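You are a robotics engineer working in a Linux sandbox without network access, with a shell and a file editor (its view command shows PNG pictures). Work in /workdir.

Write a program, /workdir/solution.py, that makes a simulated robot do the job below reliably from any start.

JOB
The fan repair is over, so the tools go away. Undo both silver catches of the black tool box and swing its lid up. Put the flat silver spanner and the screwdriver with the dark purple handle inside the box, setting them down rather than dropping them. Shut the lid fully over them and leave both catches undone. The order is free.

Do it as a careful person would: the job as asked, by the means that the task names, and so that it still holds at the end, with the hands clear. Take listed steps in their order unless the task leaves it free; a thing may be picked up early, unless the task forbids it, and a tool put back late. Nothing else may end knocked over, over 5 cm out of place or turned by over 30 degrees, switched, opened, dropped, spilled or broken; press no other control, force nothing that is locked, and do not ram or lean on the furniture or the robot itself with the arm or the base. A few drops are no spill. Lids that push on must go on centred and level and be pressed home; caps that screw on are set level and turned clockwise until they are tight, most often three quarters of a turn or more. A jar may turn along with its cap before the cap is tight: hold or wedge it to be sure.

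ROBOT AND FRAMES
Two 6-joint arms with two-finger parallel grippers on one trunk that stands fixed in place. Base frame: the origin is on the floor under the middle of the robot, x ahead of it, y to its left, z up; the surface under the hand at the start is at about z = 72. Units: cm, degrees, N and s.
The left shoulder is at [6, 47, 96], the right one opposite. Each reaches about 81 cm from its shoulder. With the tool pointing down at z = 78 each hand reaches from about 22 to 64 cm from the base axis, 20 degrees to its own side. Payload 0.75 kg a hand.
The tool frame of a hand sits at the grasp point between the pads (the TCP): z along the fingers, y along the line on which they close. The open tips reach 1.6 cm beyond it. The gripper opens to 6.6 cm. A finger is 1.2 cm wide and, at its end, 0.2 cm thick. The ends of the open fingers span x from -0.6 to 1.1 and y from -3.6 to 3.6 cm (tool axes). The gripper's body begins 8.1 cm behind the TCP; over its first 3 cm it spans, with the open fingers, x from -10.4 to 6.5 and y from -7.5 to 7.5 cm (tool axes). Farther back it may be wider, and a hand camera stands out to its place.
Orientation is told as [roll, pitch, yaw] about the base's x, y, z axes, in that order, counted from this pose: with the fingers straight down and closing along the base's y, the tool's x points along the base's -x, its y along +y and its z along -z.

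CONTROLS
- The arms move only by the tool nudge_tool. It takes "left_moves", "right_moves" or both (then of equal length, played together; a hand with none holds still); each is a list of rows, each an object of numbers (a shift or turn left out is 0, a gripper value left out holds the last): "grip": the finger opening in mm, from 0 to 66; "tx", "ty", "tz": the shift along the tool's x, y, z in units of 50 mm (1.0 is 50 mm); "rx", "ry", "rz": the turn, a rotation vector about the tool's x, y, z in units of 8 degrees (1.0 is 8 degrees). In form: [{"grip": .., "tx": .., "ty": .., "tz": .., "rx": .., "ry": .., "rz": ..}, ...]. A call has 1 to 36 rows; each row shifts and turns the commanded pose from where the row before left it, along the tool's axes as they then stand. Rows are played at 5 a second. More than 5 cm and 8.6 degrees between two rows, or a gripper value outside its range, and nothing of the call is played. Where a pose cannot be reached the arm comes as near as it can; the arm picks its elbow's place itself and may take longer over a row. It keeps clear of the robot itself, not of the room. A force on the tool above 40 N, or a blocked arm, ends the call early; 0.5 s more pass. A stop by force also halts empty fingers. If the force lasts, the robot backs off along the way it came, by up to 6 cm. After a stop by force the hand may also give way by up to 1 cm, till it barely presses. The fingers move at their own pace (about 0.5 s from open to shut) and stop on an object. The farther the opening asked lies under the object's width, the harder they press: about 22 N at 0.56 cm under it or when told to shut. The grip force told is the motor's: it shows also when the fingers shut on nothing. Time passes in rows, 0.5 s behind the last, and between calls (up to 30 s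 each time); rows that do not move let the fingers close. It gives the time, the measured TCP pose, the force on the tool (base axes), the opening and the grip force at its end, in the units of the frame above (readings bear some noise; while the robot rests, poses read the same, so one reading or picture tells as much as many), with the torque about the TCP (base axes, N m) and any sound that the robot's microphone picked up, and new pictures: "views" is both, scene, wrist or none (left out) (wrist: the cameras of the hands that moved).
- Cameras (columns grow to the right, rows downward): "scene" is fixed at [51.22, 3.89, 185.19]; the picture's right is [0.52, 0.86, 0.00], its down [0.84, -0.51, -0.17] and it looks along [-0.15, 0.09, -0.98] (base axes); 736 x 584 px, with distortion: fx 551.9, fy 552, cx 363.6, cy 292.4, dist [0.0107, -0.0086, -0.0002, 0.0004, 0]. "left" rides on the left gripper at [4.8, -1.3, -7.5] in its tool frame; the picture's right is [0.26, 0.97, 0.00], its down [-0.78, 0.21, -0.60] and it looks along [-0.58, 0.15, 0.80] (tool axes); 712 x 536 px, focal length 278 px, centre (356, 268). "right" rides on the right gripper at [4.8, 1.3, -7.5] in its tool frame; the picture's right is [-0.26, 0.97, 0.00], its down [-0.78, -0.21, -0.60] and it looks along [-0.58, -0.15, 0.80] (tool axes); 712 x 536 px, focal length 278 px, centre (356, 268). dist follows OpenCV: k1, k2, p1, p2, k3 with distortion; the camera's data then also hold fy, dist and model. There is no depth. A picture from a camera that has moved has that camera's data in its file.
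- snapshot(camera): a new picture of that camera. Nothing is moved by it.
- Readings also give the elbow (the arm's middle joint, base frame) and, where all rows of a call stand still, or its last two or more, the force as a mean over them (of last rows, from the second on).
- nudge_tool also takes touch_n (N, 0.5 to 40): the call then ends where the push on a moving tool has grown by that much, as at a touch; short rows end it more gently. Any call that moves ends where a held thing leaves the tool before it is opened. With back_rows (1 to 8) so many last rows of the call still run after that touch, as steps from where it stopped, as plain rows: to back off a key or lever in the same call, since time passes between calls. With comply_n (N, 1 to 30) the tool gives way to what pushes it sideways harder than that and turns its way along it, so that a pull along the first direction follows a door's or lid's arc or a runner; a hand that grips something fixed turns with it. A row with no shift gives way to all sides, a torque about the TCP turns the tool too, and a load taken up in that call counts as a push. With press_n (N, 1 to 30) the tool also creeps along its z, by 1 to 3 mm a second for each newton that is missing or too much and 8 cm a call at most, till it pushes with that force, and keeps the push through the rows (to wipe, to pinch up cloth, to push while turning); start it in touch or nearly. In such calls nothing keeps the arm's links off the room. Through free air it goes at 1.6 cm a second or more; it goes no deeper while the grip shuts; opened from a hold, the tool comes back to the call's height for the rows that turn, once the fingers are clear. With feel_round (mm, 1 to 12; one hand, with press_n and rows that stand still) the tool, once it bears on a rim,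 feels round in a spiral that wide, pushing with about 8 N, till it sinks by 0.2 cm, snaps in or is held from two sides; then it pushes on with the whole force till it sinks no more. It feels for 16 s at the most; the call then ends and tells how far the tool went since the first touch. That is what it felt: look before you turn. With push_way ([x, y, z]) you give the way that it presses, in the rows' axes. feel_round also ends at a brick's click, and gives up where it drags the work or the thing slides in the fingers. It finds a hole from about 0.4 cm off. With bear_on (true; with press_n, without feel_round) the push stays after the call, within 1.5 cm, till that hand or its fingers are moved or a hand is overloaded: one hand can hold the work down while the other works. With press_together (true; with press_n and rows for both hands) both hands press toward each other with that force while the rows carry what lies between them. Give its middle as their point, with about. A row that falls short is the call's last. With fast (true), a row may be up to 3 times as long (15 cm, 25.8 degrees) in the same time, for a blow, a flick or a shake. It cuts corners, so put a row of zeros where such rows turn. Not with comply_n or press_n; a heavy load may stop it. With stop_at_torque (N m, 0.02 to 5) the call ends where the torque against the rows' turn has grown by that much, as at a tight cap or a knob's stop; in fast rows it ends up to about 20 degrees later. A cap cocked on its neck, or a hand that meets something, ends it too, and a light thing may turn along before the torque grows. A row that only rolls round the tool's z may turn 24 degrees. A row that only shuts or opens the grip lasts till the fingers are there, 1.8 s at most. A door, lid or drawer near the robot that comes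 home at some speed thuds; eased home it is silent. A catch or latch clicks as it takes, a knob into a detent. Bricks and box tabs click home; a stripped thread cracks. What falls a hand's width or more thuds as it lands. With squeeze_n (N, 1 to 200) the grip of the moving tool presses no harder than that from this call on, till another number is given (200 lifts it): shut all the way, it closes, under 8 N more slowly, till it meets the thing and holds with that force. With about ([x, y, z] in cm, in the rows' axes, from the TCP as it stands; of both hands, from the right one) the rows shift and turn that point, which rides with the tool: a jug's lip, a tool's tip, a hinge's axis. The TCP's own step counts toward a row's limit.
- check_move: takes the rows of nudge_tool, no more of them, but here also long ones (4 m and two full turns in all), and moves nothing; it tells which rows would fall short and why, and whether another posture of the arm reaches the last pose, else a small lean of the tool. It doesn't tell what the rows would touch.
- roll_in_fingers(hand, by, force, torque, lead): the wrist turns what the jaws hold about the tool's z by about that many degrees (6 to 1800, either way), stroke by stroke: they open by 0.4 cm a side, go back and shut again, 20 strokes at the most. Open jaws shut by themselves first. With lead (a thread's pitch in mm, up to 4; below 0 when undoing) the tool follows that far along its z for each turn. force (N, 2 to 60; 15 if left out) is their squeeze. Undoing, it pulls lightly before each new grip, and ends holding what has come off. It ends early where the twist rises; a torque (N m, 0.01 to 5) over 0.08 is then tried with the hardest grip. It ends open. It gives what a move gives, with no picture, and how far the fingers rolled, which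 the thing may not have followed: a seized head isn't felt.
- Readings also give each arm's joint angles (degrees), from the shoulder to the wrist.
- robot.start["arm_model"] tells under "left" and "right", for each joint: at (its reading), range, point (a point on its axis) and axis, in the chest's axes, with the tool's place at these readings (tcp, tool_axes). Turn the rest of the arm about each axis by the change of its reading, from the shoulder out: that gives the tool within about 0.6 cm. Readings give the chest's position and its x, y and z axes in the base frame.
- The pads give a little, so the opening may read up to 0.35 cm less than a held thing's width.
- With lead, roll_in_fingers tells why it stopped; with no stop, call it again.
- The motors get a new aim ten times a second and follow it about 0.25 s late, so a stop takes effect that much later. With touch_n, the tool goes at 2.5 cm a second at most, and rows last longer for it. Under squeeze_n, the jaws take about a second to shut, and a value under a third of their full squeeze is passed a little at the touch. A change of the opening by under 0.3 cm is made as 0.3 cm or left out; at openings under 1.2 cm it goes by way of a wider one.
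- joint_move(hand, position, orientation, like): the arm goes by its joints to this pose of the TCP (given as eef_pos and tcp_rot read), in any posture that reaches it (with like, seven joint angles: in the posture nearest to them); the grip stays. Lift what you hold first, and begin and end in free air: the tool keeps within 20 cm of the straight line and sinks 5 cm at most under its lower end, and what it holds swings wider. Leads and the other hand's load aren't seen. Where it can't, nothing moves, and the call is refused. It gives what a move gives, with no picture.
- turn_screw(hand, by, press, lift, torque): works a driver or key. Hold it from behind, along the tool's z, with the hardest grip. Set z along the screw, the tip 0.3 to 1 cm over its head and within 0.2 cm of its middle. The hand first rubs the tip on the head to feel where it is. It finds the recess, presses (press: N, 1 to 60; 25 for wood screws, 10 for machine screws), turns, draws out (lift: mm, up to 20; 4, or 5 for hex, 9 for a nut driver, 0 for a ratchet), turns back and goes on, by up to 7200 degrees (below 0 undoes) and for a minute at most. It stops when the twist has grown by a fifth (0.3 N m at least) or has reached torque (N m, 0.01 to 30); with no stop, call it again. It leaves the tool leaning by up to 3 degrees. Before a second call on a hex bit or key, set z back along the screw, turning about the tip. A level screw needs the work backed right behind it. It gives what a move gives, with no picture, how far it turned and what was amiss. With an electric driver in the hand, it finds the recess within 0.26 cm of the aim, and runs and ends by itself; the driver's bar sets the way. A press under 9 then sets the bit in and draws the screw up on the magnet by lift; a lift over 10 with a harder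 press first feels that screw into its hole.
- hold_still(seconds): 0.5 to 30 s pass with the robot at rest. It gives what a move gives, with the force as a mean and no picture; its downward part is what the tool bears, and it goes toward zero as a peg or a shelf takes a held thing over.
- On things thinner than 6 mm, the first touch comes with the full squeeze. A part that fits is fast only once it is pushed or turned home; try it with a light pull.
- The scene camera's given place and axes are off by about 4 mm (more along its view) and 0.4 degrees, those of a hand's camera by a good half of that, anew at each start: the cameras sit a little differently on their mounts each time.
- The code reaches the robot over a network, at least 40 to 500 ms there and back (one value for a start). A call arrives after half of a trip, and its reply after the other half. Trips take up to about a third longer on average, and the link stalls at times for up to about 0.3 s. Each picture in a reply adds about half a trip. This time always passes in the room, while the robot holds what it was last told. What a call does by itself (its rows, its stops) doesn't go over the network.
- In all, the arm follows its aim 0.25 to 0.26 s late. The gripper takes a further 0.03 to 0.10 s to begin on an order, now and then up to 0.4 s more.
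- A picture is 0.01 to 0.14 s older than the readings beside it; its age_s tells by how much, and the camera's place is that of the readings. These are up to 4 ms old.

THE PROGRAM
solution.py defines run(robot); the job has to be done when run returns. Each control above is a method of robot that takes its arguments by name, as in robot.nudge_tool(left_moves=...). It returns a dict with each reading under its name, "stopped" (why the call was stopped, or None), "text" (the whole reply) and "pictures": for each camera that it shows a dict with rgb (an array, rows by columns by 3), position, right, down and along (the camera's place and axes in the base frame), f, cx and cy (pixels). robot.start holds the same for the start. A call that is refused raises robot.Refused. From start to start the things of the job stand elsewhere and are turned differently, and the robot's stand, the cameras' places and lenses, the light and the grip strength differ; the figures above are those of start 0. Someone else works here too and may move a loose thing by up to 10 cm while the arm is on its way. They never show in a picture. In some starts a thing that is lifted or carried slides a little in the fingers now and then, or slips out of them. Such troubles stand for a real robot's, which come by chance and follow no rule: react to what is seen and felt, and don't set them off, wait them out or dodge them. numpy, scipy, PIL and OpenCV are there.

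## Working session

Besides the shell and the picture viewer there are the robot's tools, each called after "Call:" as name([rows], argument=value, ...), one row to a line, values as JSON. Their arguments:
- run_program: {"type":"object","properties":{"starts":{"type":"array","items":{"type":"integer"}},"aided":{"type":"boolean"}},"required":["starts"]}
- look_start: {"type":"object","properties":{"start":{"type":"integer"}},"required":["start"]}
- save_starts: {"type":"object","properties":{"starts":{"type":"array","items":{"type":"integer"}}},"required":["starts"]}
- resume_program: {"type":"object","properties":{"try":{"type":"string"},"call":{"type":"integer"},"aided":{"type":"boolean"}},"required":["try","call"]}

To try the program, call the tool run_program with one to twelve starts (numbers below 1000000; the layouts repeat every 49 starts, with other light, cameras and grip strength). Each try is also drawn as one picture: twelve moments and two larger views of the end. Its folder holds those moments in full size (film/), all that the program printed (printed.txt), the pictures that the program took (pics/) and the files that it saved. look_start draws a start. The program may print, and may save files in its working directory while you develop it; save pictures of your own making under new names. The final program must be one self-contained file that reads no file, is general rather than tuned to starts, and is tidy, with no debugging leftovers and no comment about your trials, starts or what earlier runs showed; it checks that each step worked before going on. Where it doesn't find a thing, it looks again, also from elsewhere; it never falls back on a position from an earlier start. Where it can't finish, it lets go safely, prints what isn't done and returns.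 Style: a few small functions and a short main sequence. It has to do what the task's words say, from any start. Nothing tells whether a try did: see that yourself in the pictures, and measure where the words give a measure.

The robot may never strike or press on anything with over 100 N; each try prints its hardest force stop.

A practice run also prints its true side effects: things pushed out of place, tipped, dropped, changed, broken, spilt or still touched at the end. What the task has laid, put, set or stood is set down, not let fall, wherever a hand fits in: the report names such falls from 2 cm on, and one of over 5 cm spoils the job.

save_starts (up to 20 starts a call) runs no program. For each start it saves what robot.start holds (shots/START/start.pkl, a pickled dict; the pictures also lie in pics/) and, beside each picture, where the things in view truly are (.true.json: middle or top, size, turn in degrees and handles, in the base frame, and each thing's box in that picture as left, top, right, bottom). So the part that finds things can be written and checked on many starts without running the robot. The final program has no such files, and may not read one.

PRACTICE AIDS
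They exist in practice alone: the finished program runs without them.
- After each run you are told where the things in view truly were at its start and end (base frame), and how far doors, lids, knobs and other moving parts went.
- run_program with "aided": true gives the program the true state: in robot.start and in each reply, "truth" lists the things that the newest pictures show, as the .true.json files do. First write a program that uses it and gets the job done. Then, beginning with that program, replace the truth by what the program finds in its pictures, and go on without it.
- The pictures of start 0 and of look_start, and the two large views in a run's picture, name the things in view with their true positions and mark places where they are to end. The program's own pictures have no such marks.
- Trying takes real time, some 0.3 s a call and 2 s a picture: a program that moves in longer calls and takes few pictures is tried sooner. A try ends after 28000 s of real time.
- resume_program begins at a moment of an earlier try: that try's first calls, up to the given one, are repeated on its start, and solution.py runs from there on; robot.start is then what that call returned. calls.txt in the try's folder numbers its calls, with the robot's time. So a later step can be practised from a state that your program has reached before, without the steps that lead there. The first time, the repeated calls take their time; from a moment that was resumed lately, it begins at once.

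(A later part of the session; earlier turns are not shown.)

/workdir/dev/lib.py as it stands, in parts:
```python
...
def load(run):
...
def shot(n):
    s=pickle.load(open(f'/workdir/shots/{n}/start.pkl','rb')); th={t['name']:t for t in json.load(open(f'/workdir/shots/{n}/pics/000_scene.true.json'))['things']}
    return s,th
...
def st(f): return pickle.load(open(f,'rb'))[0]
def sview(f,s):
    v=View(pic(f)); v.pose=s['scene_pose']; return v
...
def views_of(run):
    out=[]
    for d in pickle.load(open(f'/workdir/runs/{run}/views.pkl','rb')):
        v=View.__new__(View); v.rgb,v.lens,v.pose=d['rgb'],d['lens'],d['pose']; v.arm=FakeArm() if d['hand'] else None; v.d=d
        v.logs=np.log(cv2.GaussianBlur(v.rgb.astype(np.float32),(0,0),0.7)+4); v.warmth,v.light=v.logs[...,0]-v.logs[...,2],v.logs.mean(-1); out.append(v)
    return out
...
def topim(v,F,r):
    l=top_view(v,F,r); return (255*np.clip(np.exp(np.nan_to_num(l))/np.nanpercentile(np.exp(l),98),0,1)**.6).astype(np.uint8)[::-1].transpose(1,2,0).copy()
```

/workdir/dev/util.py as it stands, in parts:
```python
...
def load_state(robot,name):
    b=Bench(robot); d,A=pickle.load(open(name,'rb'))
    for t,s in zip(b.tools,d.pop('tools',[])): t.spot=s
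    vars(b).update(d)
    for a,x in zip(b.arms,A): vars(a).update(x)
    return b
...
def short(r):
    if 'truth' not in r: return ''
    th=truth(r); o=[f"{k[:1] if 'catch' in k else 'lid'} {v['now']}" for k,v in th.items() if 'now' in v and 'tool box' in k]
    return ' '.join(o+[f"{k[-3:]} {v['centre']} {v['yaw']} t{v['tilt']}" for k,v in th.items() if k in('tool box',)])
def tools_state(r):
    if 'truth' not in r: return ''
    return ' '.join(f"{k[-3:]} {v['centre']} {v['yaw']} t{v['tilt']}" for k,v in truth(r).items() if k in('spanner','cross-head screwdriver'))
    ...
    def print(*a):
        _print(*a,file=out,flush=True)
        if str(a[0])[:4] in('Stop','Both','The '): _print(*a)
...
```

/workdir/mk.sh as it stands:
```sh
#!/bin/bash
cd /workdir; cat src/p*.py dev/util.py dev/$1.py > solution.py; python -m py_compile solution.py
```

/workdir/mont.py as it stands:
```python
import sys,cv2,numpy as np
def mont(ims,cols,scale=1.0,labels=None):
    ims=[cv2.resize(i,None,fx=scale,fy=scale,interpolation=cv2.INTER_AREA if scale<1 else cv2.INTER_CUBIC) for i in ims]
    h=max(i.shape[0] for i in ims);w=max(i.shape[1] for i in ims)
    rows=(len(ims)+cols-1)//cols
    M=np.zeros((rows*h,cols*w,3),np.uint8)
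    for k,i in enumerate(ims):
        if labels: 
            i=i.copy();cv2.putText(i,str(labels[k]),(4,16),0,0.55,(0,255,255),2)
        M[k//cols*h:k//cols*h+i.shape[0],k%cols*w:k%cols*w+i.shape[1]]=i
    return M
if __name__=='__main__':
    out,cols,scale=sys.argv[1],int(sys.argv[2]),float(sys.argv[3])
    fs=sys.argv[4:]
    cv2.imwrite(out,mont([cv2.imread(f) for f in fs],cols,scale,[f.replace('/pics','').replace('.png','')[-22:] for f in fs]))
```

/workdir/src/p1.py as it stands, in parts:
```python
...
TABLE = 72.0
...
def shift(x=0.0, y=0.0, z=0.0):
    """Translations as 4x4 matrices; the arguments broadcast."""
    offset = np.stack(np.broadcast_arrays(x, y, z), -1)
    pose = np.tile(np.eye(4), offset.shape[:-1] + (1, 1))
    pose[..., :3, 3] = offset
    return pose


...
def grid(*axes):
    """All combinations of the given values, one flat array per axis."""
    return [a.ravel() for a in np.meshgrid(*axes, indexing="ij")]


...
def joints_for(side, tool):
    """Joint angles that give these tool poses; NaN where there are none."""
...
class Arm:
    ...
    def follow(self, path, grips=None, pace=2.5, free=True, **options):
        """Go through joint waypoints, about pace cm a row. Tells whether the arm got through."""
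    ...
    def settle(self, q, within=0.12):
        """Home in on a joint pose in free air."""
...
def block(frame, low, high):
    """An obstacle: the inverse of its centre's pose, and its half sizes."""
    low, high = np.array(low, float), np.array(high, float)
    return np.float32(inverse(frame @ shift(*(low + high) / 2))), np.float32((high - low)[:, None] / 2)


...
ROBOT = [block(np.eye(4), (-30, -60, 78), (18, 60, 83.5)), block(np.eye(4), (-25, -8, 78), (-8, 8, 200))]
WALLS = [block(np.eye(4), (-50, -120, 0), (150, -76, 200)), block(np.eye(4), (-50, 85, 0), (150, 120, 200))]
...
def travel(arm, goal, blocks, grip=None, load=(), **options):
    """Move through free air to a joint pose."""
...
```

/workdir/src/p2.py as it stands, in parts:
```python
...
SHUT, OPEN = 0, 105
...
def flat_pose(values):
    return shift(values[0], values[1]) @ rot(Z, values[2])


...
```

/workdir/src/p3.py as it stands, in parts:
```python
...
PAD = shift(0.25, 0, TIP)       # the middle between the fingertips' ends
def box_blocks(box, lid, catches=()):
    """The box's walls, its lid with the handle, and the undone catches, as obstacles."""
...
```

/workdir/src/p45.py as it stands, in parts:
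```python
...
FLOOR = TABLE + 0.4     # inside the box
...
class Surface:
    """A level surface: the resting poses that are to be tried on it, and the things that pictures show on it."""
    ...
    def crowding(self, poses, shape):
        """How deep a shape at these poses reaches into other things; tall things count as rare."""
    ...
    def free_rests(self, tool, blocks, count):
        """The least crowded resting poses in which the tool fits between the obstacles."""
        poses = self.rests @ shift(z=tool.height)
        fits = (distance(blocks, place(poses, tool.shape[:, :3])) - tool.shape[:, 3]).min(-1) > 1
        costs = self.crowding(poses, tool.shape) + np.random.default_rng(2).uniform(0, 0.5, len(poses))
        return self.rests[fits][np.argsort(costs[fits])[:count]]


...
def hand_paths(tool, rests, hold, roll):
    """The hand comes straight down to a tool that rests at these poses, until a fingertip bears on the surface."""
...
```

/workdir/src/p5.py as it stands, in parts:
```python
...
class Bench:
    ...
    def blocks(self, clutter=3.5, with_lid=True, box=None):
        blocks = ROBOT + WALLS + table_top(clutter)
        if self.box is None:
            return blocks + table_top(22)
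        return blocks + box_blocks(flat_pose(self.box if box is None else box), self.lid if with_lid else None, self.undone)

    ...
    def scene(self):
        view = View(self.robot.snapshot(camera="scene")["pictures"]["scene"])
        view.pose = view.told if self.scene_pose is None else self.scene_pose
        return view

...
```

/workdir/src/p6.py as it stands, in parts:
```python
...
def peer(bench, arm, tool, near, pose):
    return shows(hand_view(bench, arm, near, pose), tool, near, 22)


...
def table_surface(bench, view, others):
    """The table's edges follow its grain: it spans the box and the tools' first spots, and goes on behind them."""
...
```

View /workdir/v/a.png

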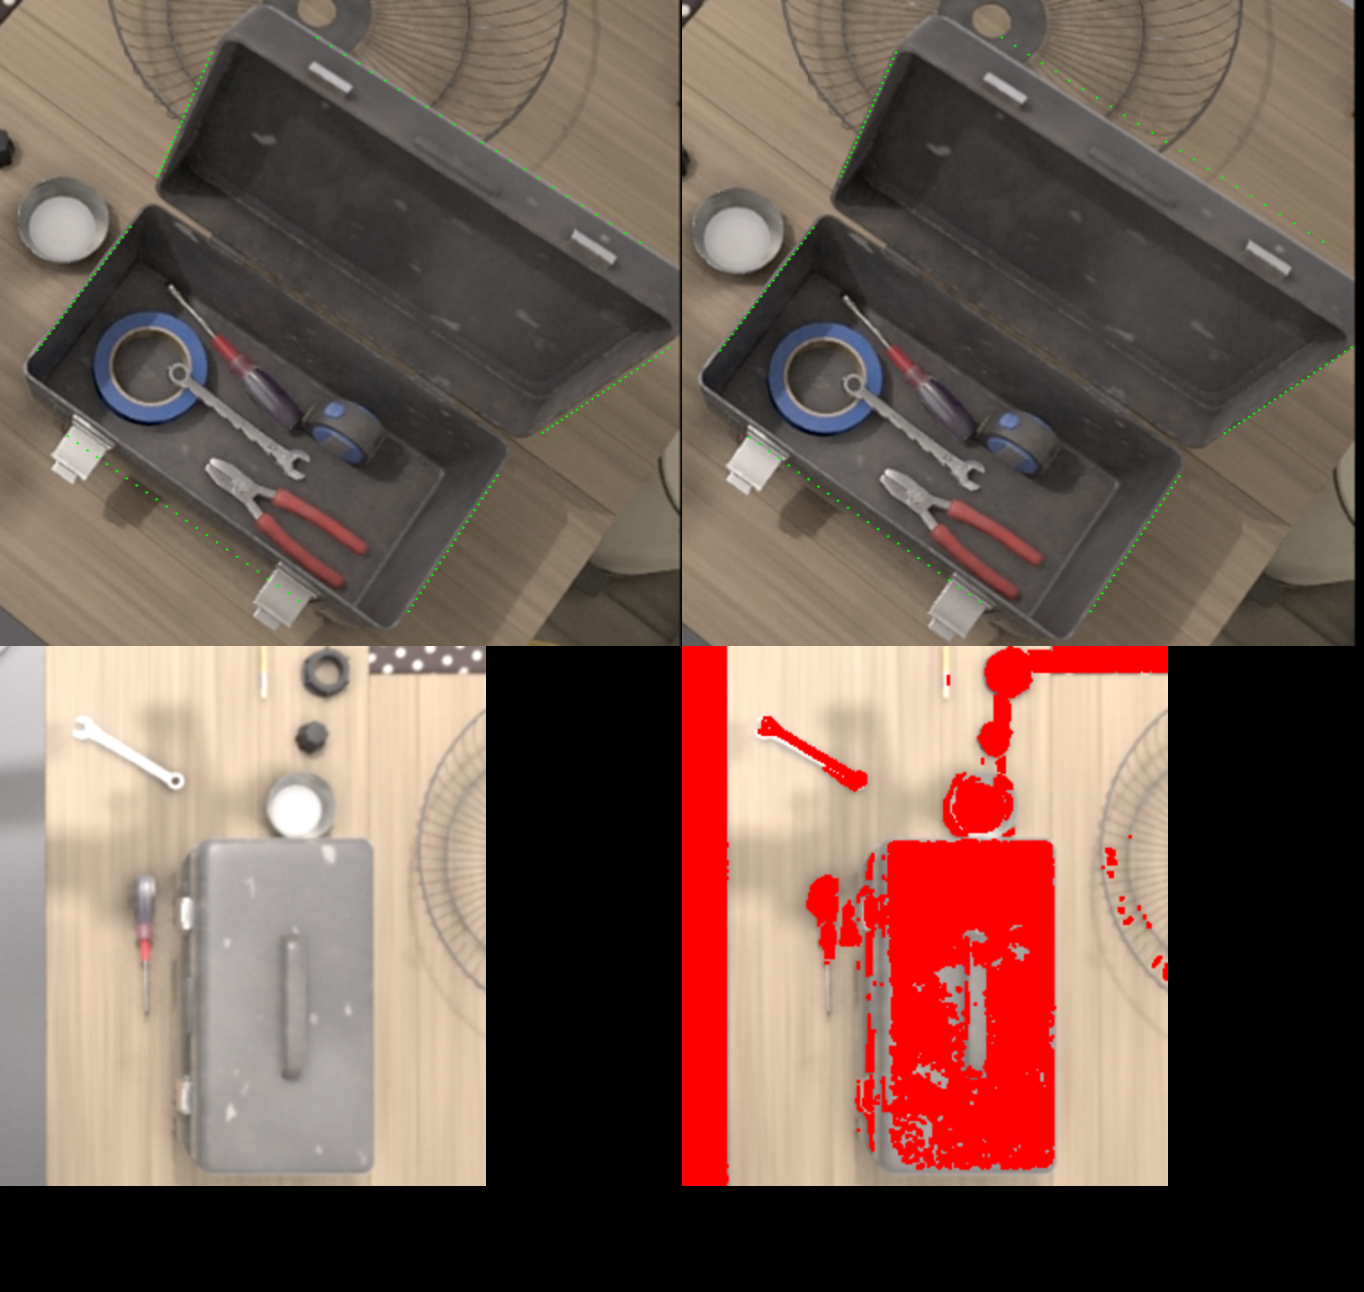

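```bash
cd /workdir && cat > dev/t28.py <<'EOF'
exec(open('/workdir/dev/lib.py').read())
class R: start=shot(2)[0]
b=load_state(R,'runs/026_start2/s1.pkl'); s=st('runs/026_start2/s1.pkl'); f=sorted(glob.glob('runs/026_start2/pics/*scene.png'))[5]; v=sview(f,s)
tool=b.tools[0]; T=table_surface(b,v,b.tools[1:]); print(len(T.rests),T.maps[0][0],T.maps[0][1].max(),(T.maps[0][1]==0).mean())
P=(flat_pose((50,26,119))@shift(z=TABLE+1.4))[None]; print(T.crowding(P,tool.shape))
box=flat_pose(b.box); now, later = b.blocks(-5), ROBOT + WALLS + box_blocks(box, OPEN, (-1, 1))
r=T.free_rests(tool,now+later+[block(box, (-11, -21, 0), (11, 21, 90))],2000); c=T.crowding(r@shift(z=1.4),tool.shape); print(len(r),np.percentile(c,[0,25,50,75,100]))
EOF
python dev/t28.py; grep -v saved runs/026_start3/trace.txt | cut -c1-200 | sed -n '4,$p'
```

```text
6444 [-24.03  -2.77 104.37] 35.988373 0.42395401093165913
[6.62]
1045 [ 4.2  12.39 13.59 13.6  21.11]
 find spa None [30.5 31.9 33. ] 1.0
== find the tools [ 45.59  -7.32 178.33]
 find scr None [25.8  4.2 72. ] 0.8
 next scr None 4s
 find spa None [30.5 31.9 33. ] 0.99
 next spa None 3s
== clear the tools out of the way [ 45.59  -7.33 178.33]
   undo_catch l 149.0 err [-0.1 -0.2  0.1] gap 0.0 l 99.9 r 0.0 lid -0.0 box [45.6, -7.4, 78.1] -92.0 t0 heard: click 
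   undo_catch l 150.2 err [-0.1 -0.3  0.1] gap 0.0 l 99.9 r 0.0 lid -0.0 box [45.6, -7.4, 78.1] -92.0 t0  
   undo_catch r 171.8 err [ 0.  0. -0.] gap 0.0 l 99.9 r 99.9 lid -0.0 box [45.6, -7.4, 78.1] -92.0 t0 heard: click 
== undo the catches [ 45.6   -7.33 178.33]
   swing_by_rim r 190.6 err [-0.2  0.2 -0.5] gap 6.23 l 100.0 r 100.0 lid 41.8 box [45.7, -7.4, 78.1] -92.0 t0  
   swing_by_rim r 198.0 err [ 0.   0.1 -0.2] gap 1.04 l 100.0 r 100.0 lid 91.8 box [44.9, -7.6, 78.1] -91.0 t0  
   swing_by_rim r 203.2 err [-0.2  0.1  0. ] gap 4.06 l 100.0 r 100.0 lid 105.0 box [44.9, -7.6, 78.1] -91.0 t0  
 look [ 44.62  -7.51 178.94] 105 [0.65, 0.85]
== open [ 44.62  -7.51 178.94]
 find scr None [25.8  4.2 72. ] 0.74
 next scr r [-30 180] 25 -> [49.7 -1.6 72.4] 73 -10 5s
 find scr r [25.7  3.9 72. ] 0.62
   come_down r 257.8 err [-0.   0.1  0.4] gap 4.21 ner [30.4, 31.4, 72.4] -147.0 t1 ver [25.9, 4.2, 73.5] 72.0 t0  
   take_up r 258.9 err [0.  0.1 0.3] gap 2.82 ner [30.4, 31.4, 72.4] -147.0 t1 ver [25.9, 4.3, 73.5] 72.0 t0  
   come_down r 272.4 err [0.2 0.1 0.3] gap 2.82 ner [30.4, 31.4, 72.4] -147.0 t1 ver [50.2, -1.1, 73.7] 74.0 t35  
   set_down r 274.6 err [0.2 0.1 0.1] gap 4.34 ner [30.4, 31.4, 72.4] -147.0 t1 ver [50.5, -1.0, 73.7] 74.0 t30  
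 find scr r [50.3 -1.2 75. ] 0.8
 find spa None [30.5 31.9 33. ] 1.02
 next spa l [0 0] 10 -> [28. -2. 72.] -80 10 4s
 find spa l [30.6 31.7 33. ] 0.98
   come_down l 303.3 err [ 0.1 -0.   0.3] gap 3.14 ner [30.4, 31.4, 72.4] -147.0 t1 ver [50.5, -1.0, 73.7] 74.0 t30  
   take_up l 304.5 err [ 0.3 -0.   0.2] gap 1.24 ner [30.5, 31.3, 72.4] -147.0 t1 ver [50.5, -1.0, 73.7] 74.0 t30  
   come_down l 319.3 err [ 0.2  0.1 -0. ] gap 1.24 ner [28.0, -1.2, 72.4] 100.0 t1 ver [50.5, -1.0, 73.7] 74.0 t30  
   set_down l 321.5 err [0.9 0.1 0.2] gap 3.14 ner [28.0, -1.2, 72.4] 100.0 t1 ver [50.6, -1.0, 73.7] 74.0 t30  
 find spa l [ 27.9  -1.3 279. ] 0.76
 find spa None [27.9 -0.5 99. ] 0.72
Stopped: the spanner is out of reach. Not done: put the tools in, shut the lid.
   withdraw l 340.1 err [-0.1  0.  -0.1] gap 6.6 l 100.0 r 100.0 lid 105.0 box [44.9, -7.6, 78.1] -91.0 t0  
   withdraw r 342.4 err [-0.3  0.   0.1] gap 6.6 l 100.0 r 100.0 lid 105.0 box [44.9, -7.6, 78.1] -91.0 t0  
```

```bash
cd /workdir && grep -v saved runs/026_start12/trace.txt | cut -c1-170 | sed -n '5,75p'; grep -E "next|take_up|set_down|come_down|swing|NOT" runs/026_start5/trace.txt | cut -c1-170
```

```text
== find the tools [45.76 -4.92  5.64]
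 find scr None [ 27.8   3.9 108. ] 0.58
 next scr l [ 10 180] -15 -> [54. 22. 72.] -160 0 7s
 find scr l [ 27.9   3.6 108. ] 1.04
   come_down l 153.9 err [ 0.1 -0.4  0.4] gap 4.34 ner [25.7, 26.4, 72.4] -95.0 t1 ver [27.4, 3.9, 73.5] 107.0 t0  
   take_up l 155.2 err [ 0.1 -0.3  0.2] gap 2.66 ner [25.7, 26.4, 72.4] -95.0 t1 ver [27.5, 3.9, 73.5] 107.0 t1  
   come_down l 176.8 err [ 1.  -0.4  2.5] gap 2.48 ner [25.7, 26.4, 72.4] -95.0 t1 ver [54.0, 21.1, 75.1] -161.0 t8  
   set_down l 179.6 err [0.5 0.4 0.1] gap 4.36 ner [25.7, 26.4, 72.4] -95.0 t1 ver [54.2, 21.3, 75.1] -160.0 t29  
 find scr l [ 55.8  22.1 198. ] 0.56
 find scr None [ 55.2  22.2 204. ] 0.56
 next scr None 2s
 find spa None [ 26.1  26.5 267. ] 0.94
 next spa None 1s
== clear the tools out of the way [45.75 -4.92  5.5 ]
   slide_box r 210.7 err [-0.1  0.   0.3] gap 6.61 l 0.0 r 0.0 lid -0.0 box [44.7, -5.2, 78.1] 85.0 t0  
   slide_box r 215.1 err [-0.   0.   0.2] gap 6.61 l 0.0 r 0.0 lid -0.0 box [44.7, -5.2, 78.1] 85.0 t0  
 look [44.77 -4.94 -5.15] 0 [0.81, 0.37]
   slide_box r 237.0 err [-0.2 -0.1 -0.3] gap 6.61 l 0.0 r 0.0 lid -0.0 box [44.4, -5.0, 78.1] 83.0 t0  
   slide_box r 240.4 err [-0.2 -0.1 -0.2] gap 6.61 l 0.0 r 0.0 lid -0.0 box [44.4, -5.0, 78.1] 83.0 t0  
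 look [44.44 -4.64 -7.26] 0 [0.8, 0.39]
   undo_catch r 265.2 err [ 0.1 -0.2  0.1] gap 0.0 l 99.9 r 0.0 lid -0.0 box [44.4, -4.9, 78.1] 83.0 t0 heard: click 
   undo_catch r 266.8 err [ 0.1 -0.1  0.1] gap 0.0 l 99.9 r 0.0 lid -0.0 box [44.4, -4.9, 78.1] 83.0 t0  
   slide_box l 289.1 err [ 0.1 -0.   0.1] gap 6.61 l 100.0 r 0.0 lid -0.0 box [44.4, -5.1, 78.1] 93.0 t0  
   slide_box l 295.8 err [ 0.   0.1 -0.1] gap 6.57 l 100.0 r 0.0 lid -0.0 box [44.7, -5.2, 78.1] 108.0 t0  
 look [44.71 -4.97 17.71] 0 [0.82, 0.34]
   undo_catch l 320.7 err [0.  0.1 0.3] gap 0.0 l 100.0 r 99.9 lid -0.0 box [44.7, -5.2, 78.1] 108.0 t0 heard: click 
   undo_catch l 322.1 err [0.  0.1 0.5] gap 0.0 l 100.0 r 99.9 lid -0.0 box [44.7, -5.2, 78.1] 108.0 t0  
   slide_box r 344.2 err [0.1 0.  0.1] gap 6.52 l 100.0 r 100.0 lid -0.0 box [45.2, -4.9, 78.1] 105.0 t0  
   slide_box r 347.9 err [0.1 0.  0. ] gap 6.52 l 100.0 r 100.0 lid -0.0 box [45.2, -4.9, 78.1] 105.0 t0  
 look [45.21 -4.65 14.28] 0 [0.85, 0.31]
== undo the catches [45.21 -4.65 14.28]
   swing_by_handle l 368.2 err [ 0.1  0.1 -0.2] gap 2.21 l 100.0 r 100.0 lid -0.0 box [45.1, -4.9, 78.1] 104.0 t0  
   swing_by_handle l 375.8 err [ 0.4  0.4 -0.2] gap 2.2 l 100.0 r 100.0 lid 53.6 box [44.8, -4.7, 78.1] 104.0 t0  
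   swing_by_handle l 380.9 err [0.1 0.1 0.2] gap 2.21 l 100.0 r 100.0 lid 100.5 box [44.7, -4.8, 78.1] 104.0 t0  
   swing_by_handle l 382.3 err [-0.7 -0.2 -0.3] gap 5.47 l 100.0 r 100.0 lid 103.8 box [44.7, -4.8, 78.1] 104.0 t0  
 look [44.58 -4.73 14.31] 105 [0.71, 0.83]
== open [44.58 -4.73 14.31]
 find scr None [ 55.3  22.3 201. ] 0.56
 next scr l [ 20 180] 0 -> [42.1  0.8 72.4] 104 0 2s
 find scr l [ 56.3  22.4 201. ] 0.61
   come_down l 452.2 err [ 0.3 -0.1  0.5] gap 4.3 ner [25.7, 26.4, 72.4] -95.0 t1 ver [54.3, 22.6, 75.1] -162.0 t29  
   take_up l 453.5 err [ 0.3 -0.1  0.5] gap 2.32 ner [25.7, 26.4, 72.4] -95.0 t1 ver [54.6, 21.6, 75.1] -161.0 t28  
   come_down l 467.8 err [ 0.1 -0.2  0.3] gap 2.32 ner [25.7, 26.4, 72.4] -95.0 t1 ver [41.7, 2.2, 75.3] 103.0 t28  
   set_down l 470.6 err [ 0.2 -0.2  0.1] gap 4.28 ner [25.7, 26.4, 72.4] -95.0 t1 ver [42.3, 2.0, 73.7] 99.0 t30  
 find scr l [ 42.8   1.5 102. ] 1.03
 find spa None [ 26.1  26.5 267. ] 0.94
 next spa l [ 10 180] -10 -> [37.5  2.7 72.4] 104 20 3s
 find spa l [25.9 27.  84. ] 0.86
 find spa None [ 26.1  26.6 264. ] 0.93
 next spa l [ 10 180] -10 -> [37.5  2.7 72.4] 104 20 4s
 find spa l [25.9 27.1 84. ] 0.88
 find spa None [ 26.1  26.5 267. ] 0.94
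 next spa l [ 10 180] -10 -> [37.5  2.7 72.4] 104 20 5s
 find spa l [25.9 27.  84. ] 0.83
 find spa None [ 26.1  26.6 264. ] 0.93
 next spa l [ 10 180] -10 -> [37.5  2.7 72.4] 104 20 5s
 find spa l [25.9 27.1 84. ] 0.84
 find spa None [ 26.1  26.6 264. ] 0.93
 next spa l [ 10 180] -10 -> [37.5  2.7 72.4] 104 20 4s
 find spa l [25.9 27.1 84. ] 0.87
 find spa None [ 26.1  26.6 264. ] 0.93
 next spa l [ 10 180] -10 -> [37.5  2.7 72.4] 104 20 4s
 find spa l [25.9 27.1 84. ] 0.85
 find spa None [ 26.1  26.5 267. ] 0.94
 next spa l [ 10 180] -10 -> [37.5  2.7 72.4] 104 20 5s
 find spa l [25.9 27.  84. ] 0.83
 find spa None [ 26.1  26.6 264. ] 0.93
 next spa l [ 10 180] -10 -> [37.5  2.7 72.4] 104 20 5s
 find spa l [25.9 27.1 84. ] 0.85
Stopped: the spanner could not be carried. Not done: put the tools in, shut the lid.
   withdraw l 605.8 err [-0.1  0.  -0.1] gap 6.61 l 100.0 r 100.0 lid 105.0 box [44.7, -4.8, 78.1] 104.0 t0  
 next scr None 4s
 next spa None 3s
   swing_by_rim r 199.5 err [-0.2  0.3 -0.6] gap 6.6 l 100.0 r 100.0 lid 31.5 box [50.6, -9.1, 78.1] -86.0 t0  
   swing_by_rim r 207.0 err [-0.4  0.9 -0.1] gap 0.42 l 100.0 r 100.0 lid 80.3 box [49.9, -10.2, 78.1] -86.0 t0  
   swing_by_rim r 214.8 err [ 0.  -0.1  0. ] gap 3.98 l 100.0 r 100.0 lid 105.0 box [50.6, -10.3, 78.1] -86.0 t0  
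   swing_by_rim r 216.9 err [ 0.1 -0.1  0.1] gap 3.98 l 100.0 r 100.0 lid 105.0 box [50.6, -10.3, 78.1] -86.0 t0  
 next scr r [ 30 180] 5 -> [ 53.2 -14.   72.4] -100 10 1s
   come_down r 272.3 err [-0.   0.3  0.2] gap 4.25 ner [38.6, 30.8, 72.4] -32.0 t1 ver [30.0, 9.3, 73.5] -103.0 t0  
   take_up r 273.6 err [0.  0.2 0.2] gap 2.51 ner [38.6, 30.8, 72.4] -32.0 t1 ver [30.1, 9.2, 73.5] -104.0 t2  
   come_down r 285.9 err [0.1 0.3 0.2] gap 2.5 ner [38.6, 30.8, 72.4] -32.0 t1 ver [53.2, -14.8, 73.9] -100.0 t7  
   set_down r 288.0 err [0.2 0.3 0.2] gap 4.3 ner [38.6, 30.8, 72.4] -32.0 t1 ver [52.6, -14.5, 73.7] -102.0 t30  
 next spa l [  0 180] 5 -> [32.  8. 72.] 80 -10 5s
   come_down l 315.7 err [ 0.1 -0.   0.1] gap 3.2 ner [38.6, 30.8, 72.4] -32.0 t1 ver [52.6, -14.5, 73.7] -102.0 t30  
   take_up l 317.0 err [ 0.1 -0.1  0.1] gap 1.25 ner [38.7, 31.0, 72.4] -31.0 t1 ver [52.6, -14.5, 73.7] -102.0 t30  
   come_down l 330.6 err [ 0.1 -0.1  0.3] gap 1.25 ner [32.4, 7.5, 72.6] -100.0 t14 ver [52.6, -14.5, 73.7] -102.0 t30  
   set_down l 332.9 err [ 0.1 -0.1  0. ] gap 3.23 ner [32.5, 7.4, 72.4] -100.0 t1 ver [52.6, -14.5, 73.7] -102.0 t30  
 next spa r [ 10 180] 10 -> [50.6 -8.2 72.4] 170 -10 5s
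 next spa r [ 10 180] 10 -> [50.8 -9.7 72.4] 154 -10 5s
 next spa r [ 10 180] 10 -> [50.8 -9.7 72.4] 154 -10 5s
   come_down r 411.4 err [0.2 0.1 0.2] gap 3.2 ner [32.5, 7.4, 72.4] -100.0 t1 ver [52.6, -14.5, 73.7] -102.0 t30  
   take_up r 412.7 err [0.2 0.2 0.3] gap 1.25 ner [32.7, 7.4, 72.4] -100.0 t1 ver [52.6, -14.5, 73.7] -102.0 t30  
   come_down r 426.2 err [0.6 0.5 2. ] gap 1.26 ner [51.2, -9.8, 74.6] 152.0 t19 ver [52.9, -14.2, 73.7] -102.0 t30  
   set_down r 428.4 err [-0.1 -0.1 -0.4] gap 3.17 ner [51.0, -9.9, 74.4] 151.0 t12 ver [53.0, -14.2, 73.7] -102.0 t30  
   swing_by_rim r 449.2 err [ 0.  -0.2  0.1] gap 1.01 l 100.0 r 100.0 lid 87.1 box [50.6, -10.3, 78.1] -86.0 t0  
   swing_by_rim r 456.8 err [ 0.  -0.2 -1.3] gap 6.12 l 100.0 r 100.0 lid 39.6 box [50.6, -10.3, 78.1] -86.0 t0  
   swing_by_rim r 462.9 err [-0.  -0.4 -0.2] gap 6.53 l 100.0 r 100.0 lid -0.0 box [50.6, -10.3, 78.1] -86.0 t0 heard: thud 
```

```bash
cd /workdir && grep -n "" runs/026_start2/calls.txt | sed -n 28,48p | cut -d: -f2 | tr '\n' ';'; cat > dev/e19.py <<'EOF'
def run(robot):
    b=load_state(robot,'/workdir/runs/026_start2/s1.pkl'); tool=b.tools[0]; arm=b.arms[0]; hold=np.array([0,0]); roll=25
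    pt=lambda: joints_for(arm.side, hand_paths(tool, flat_pose(tool.spot)@shift(z=TABLE), hold, roll))
    def say(t):
        r=robot.snapshot(camera='scene'); print(t,(arm.tool@PAD)[:3,3],arm.reply['left_force'],short(r)[-32:],tools_state(r)[-30:],(arm.reply['stopped'] or '')[:20])
    peer(b,arm,tool,tool.spot,pt()[0]); path=pt(); say('peer')
    travel(arm,path[0],b.blocks(),tool.opening); say('hover')
    for q in path[1:-1]: arm.follow([q],pace=1.5); say('down')
    arm.settle(path[-2],0.15)
    for s in(.33,.66,1): arm.follow([path[-2]+s*(path[-1]-path[-2])],pace=.5,free=False,views='wrist'); say('last')
    arm.follow(path[-1:],0,free=False); say('grip')
    arm.follow(path[::-1],pace=1.2); say('up')
EOF
./mk.sh e19; python -c "
import pickle;print([a['reply']['t'] for a in pickle.load(open('runs/026_start2/s1.pkl','rb'))[1]])"
```

```text
28 109.3 s snapshot;29 114.8 s snapshot;30 115.9 s snapshot;31 117.0 s snapshot;32 130.9 s nudge_tool;33 133.6 s nudge_tool;34 136.0 s nudge_tool;35 137.2 s nudge_tool;36 138.3 s nudge_tool;37 139.5 s nudge_tool;38 140.8 s nudge_tool;39 142.6 s nudge_tool;40 143.7 s nudge_tool;41 146.9 s nudge_tool;42 154.5 s nudge_tool;43 157.4 s nudge_tool;44 160.0 s nudge_tool;45 161.2 s nudge_tool;46 162.3 s nudge_tool;47 163.5 s nudge_tool;48 164.6 s nudge_tool;[59.0, 109.0]
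```

Call:
resume_program(try="026_start2", call=30, aided=true)

```text
start 2: the program ran to its end; ended at 147 s after 24 calls; force stops 2, the hardest at 50 N; side effects: none; picture: runs/027_start2/film.png
truly, at the start (base frame, cm): left tool box catch middle [34.6, 6.2, 84.3], turned to 0.0 degrees (shut 0.0, open 100.0); right tool box catch middle [34.6, -16.2, 84.3], turned to 0.0 degrees (shut 0.0, open 100.0); tool box lid middle [45.8, -5.0, 88.7], turned to -0.0 degrees (shut 0.0, open 105.0); spanner middle [29.5, 29.8, 72.4], turned 149.0 degrees; tool box middle [45.9, -5.0, 78.1], turned -90.0 degrees; cross-head screwdriver middle [31.7, 2.9, 73.5], turned -89.0 degrees
truly, at the end (base frame, cm): left tool box catch middle [35.0, 6.0, 84.3], turned to 0.3 degrees (shut 0.0, open 100.0); right tool box catch middle [34.9, -16.3, 84.3], turned to 0.0 degrees (shut 0.0, open 100.0); tool box lid middle [46.2, -5.2, 88.7], turned to -0.0 degrees (shut 0.0, open 105.0); spanner middle [29.5, 29.8, 72.4], turned 149.0 degrees; tool box middle [46.2, -5.2, 78.1], turned -90.0 degrees; cross-head screwdriver middle [31.7, 2.9, 73.5], turned -89.0 degrees; steel parts dish middle [53.0, 22.0, 73.3], turned -90.0 degrees; spinner nut middle [55.0, 32.0, 73.3], turned -90.0 degrees; grease brush middle [48.4, 45.0, 72.4], turned -90.0 degrees
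truly, parts that move: left tool box catch turns from 0 (shut) to 100 (open) degrees: 0 at the start, 0 to 1.8 on the way, 0.3 at the end; right tool box catch turns from 0 (shut) to 100 (open) degrees: 0 at the start, 0 to 0 on the way, 0 at the end; tool box lid turns from 0 (shut) to 105 (open) degrees: -0 at the start, -0 to -0 on the way, -0 at the end
peer [28.69  3.28 85.43] [-4.4, 14.8, 2.3]  box [45.9, -5.0, 78.1] -90.0 t0 ver [31.7, 2.9, 73.5] -89.0 t0 
hover [31.87  7.7  85.56] [-2.5, -0.7, 3.8]  box [45.9, -5.0, 78.1] -90.0 t0 ver [31.7, 2.9, 73.5] -89.0 t0 
down [32.38  7.63 81.78] [-3.4, -0.7, 6.3]  box [46.1, -5.0, 78.1] -90.0 t0 ver [31.7, 2.9, 73.5] -89.0 t0 
down [32.4   7.71 78.59] [0.1, -4.2, 5.9]  box [46.1, -5.1, 78.1] -91.0 t0 ver [31.7, 2.9, 73.5] -89.0 t0 
down [32.53  7.36 76.18] [-3.5, 5.8, 17.8]  box [46.1, -5.1, 78.1] -91.0 t0 ver [31.7, 2.9, 73.5] -89.0 t0 
last [32.53  6.67 76.09] [-10.5, 15.3, 14.1]  box [46.2, -5.2, 78.1] -90.0 t0 ver [31.7, 2.9, 73.5] -89.0 t0 
last [32.8   6.34 76.14] [-9.5, 15.0, 23.0]  box [46.2, -5.2, 78.1] -90.0 t0 ver [31.7, 2.9, 73.5] -89.0 t0 
last [32.86  6.03 76.06] [-2.3, 4.0, 1.8]  box [46.2, -5.2, 78.1] -90.0 t0 ver [31.7, 2.9, 73.5] -89.0 t0 stopped in row 10 (l
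grip [32.9   6.01 76.05] [-8.7, 9.0, 30.0]  box [46.2, -5.2, 78.1] -90.0 t0 ver [31.7, 2.9, 73.5] -89.0 t0 
up [32.33  7.37 86.73] [-0.2, 0.2, -8.8]  box [46.2, -5.2, 78.1] -90.0 t0 ver [31.7, 2.9, 73.5] -89.0 t0
```

```bash
cd /workdir && cat > dev/t29.py <<'EOF'
exec(open('/workdir/dev/lib.py').read())
ims=[]
for run in sys.argv[1:]:
    V=[v for v in views_of(run) if v.d['lid']==OPEN][:5]; F=flat_pose(V[0].d['box'])@shift(z=FLOOR)
    S=Surface(F,F@flat_pose(grid(np.arange(-6,6.1),np.arange(-12,12.1,1.5),[0])),V,[]); row=[]
    for v,(eye,room) in zip(V,S.maps):
        im=topim(v,F,55)[220-92:220+92,220-52:220+52]; m=room[220-92:220+92,220-52:220+52]==0; o=im.copy(); o[m]=(0,0,255)
        for x in(im,o): cv2.rectangle(x,(52-30,92+17),(52-14,92+46),(0,255,0),1)
        row+=[im,o]
    ims+=row+[row[0]*0]*(10-len(row))
cv2.imwrite('v/a.png',mont(ims,10,1.35))
EOF
python dev/t29.py 026_start2 026_start3 026_start5 026_start12 2>&1 | tail -3; grep -h INSIDE runs/026*/trace.txt
```

```text
(no output)
```

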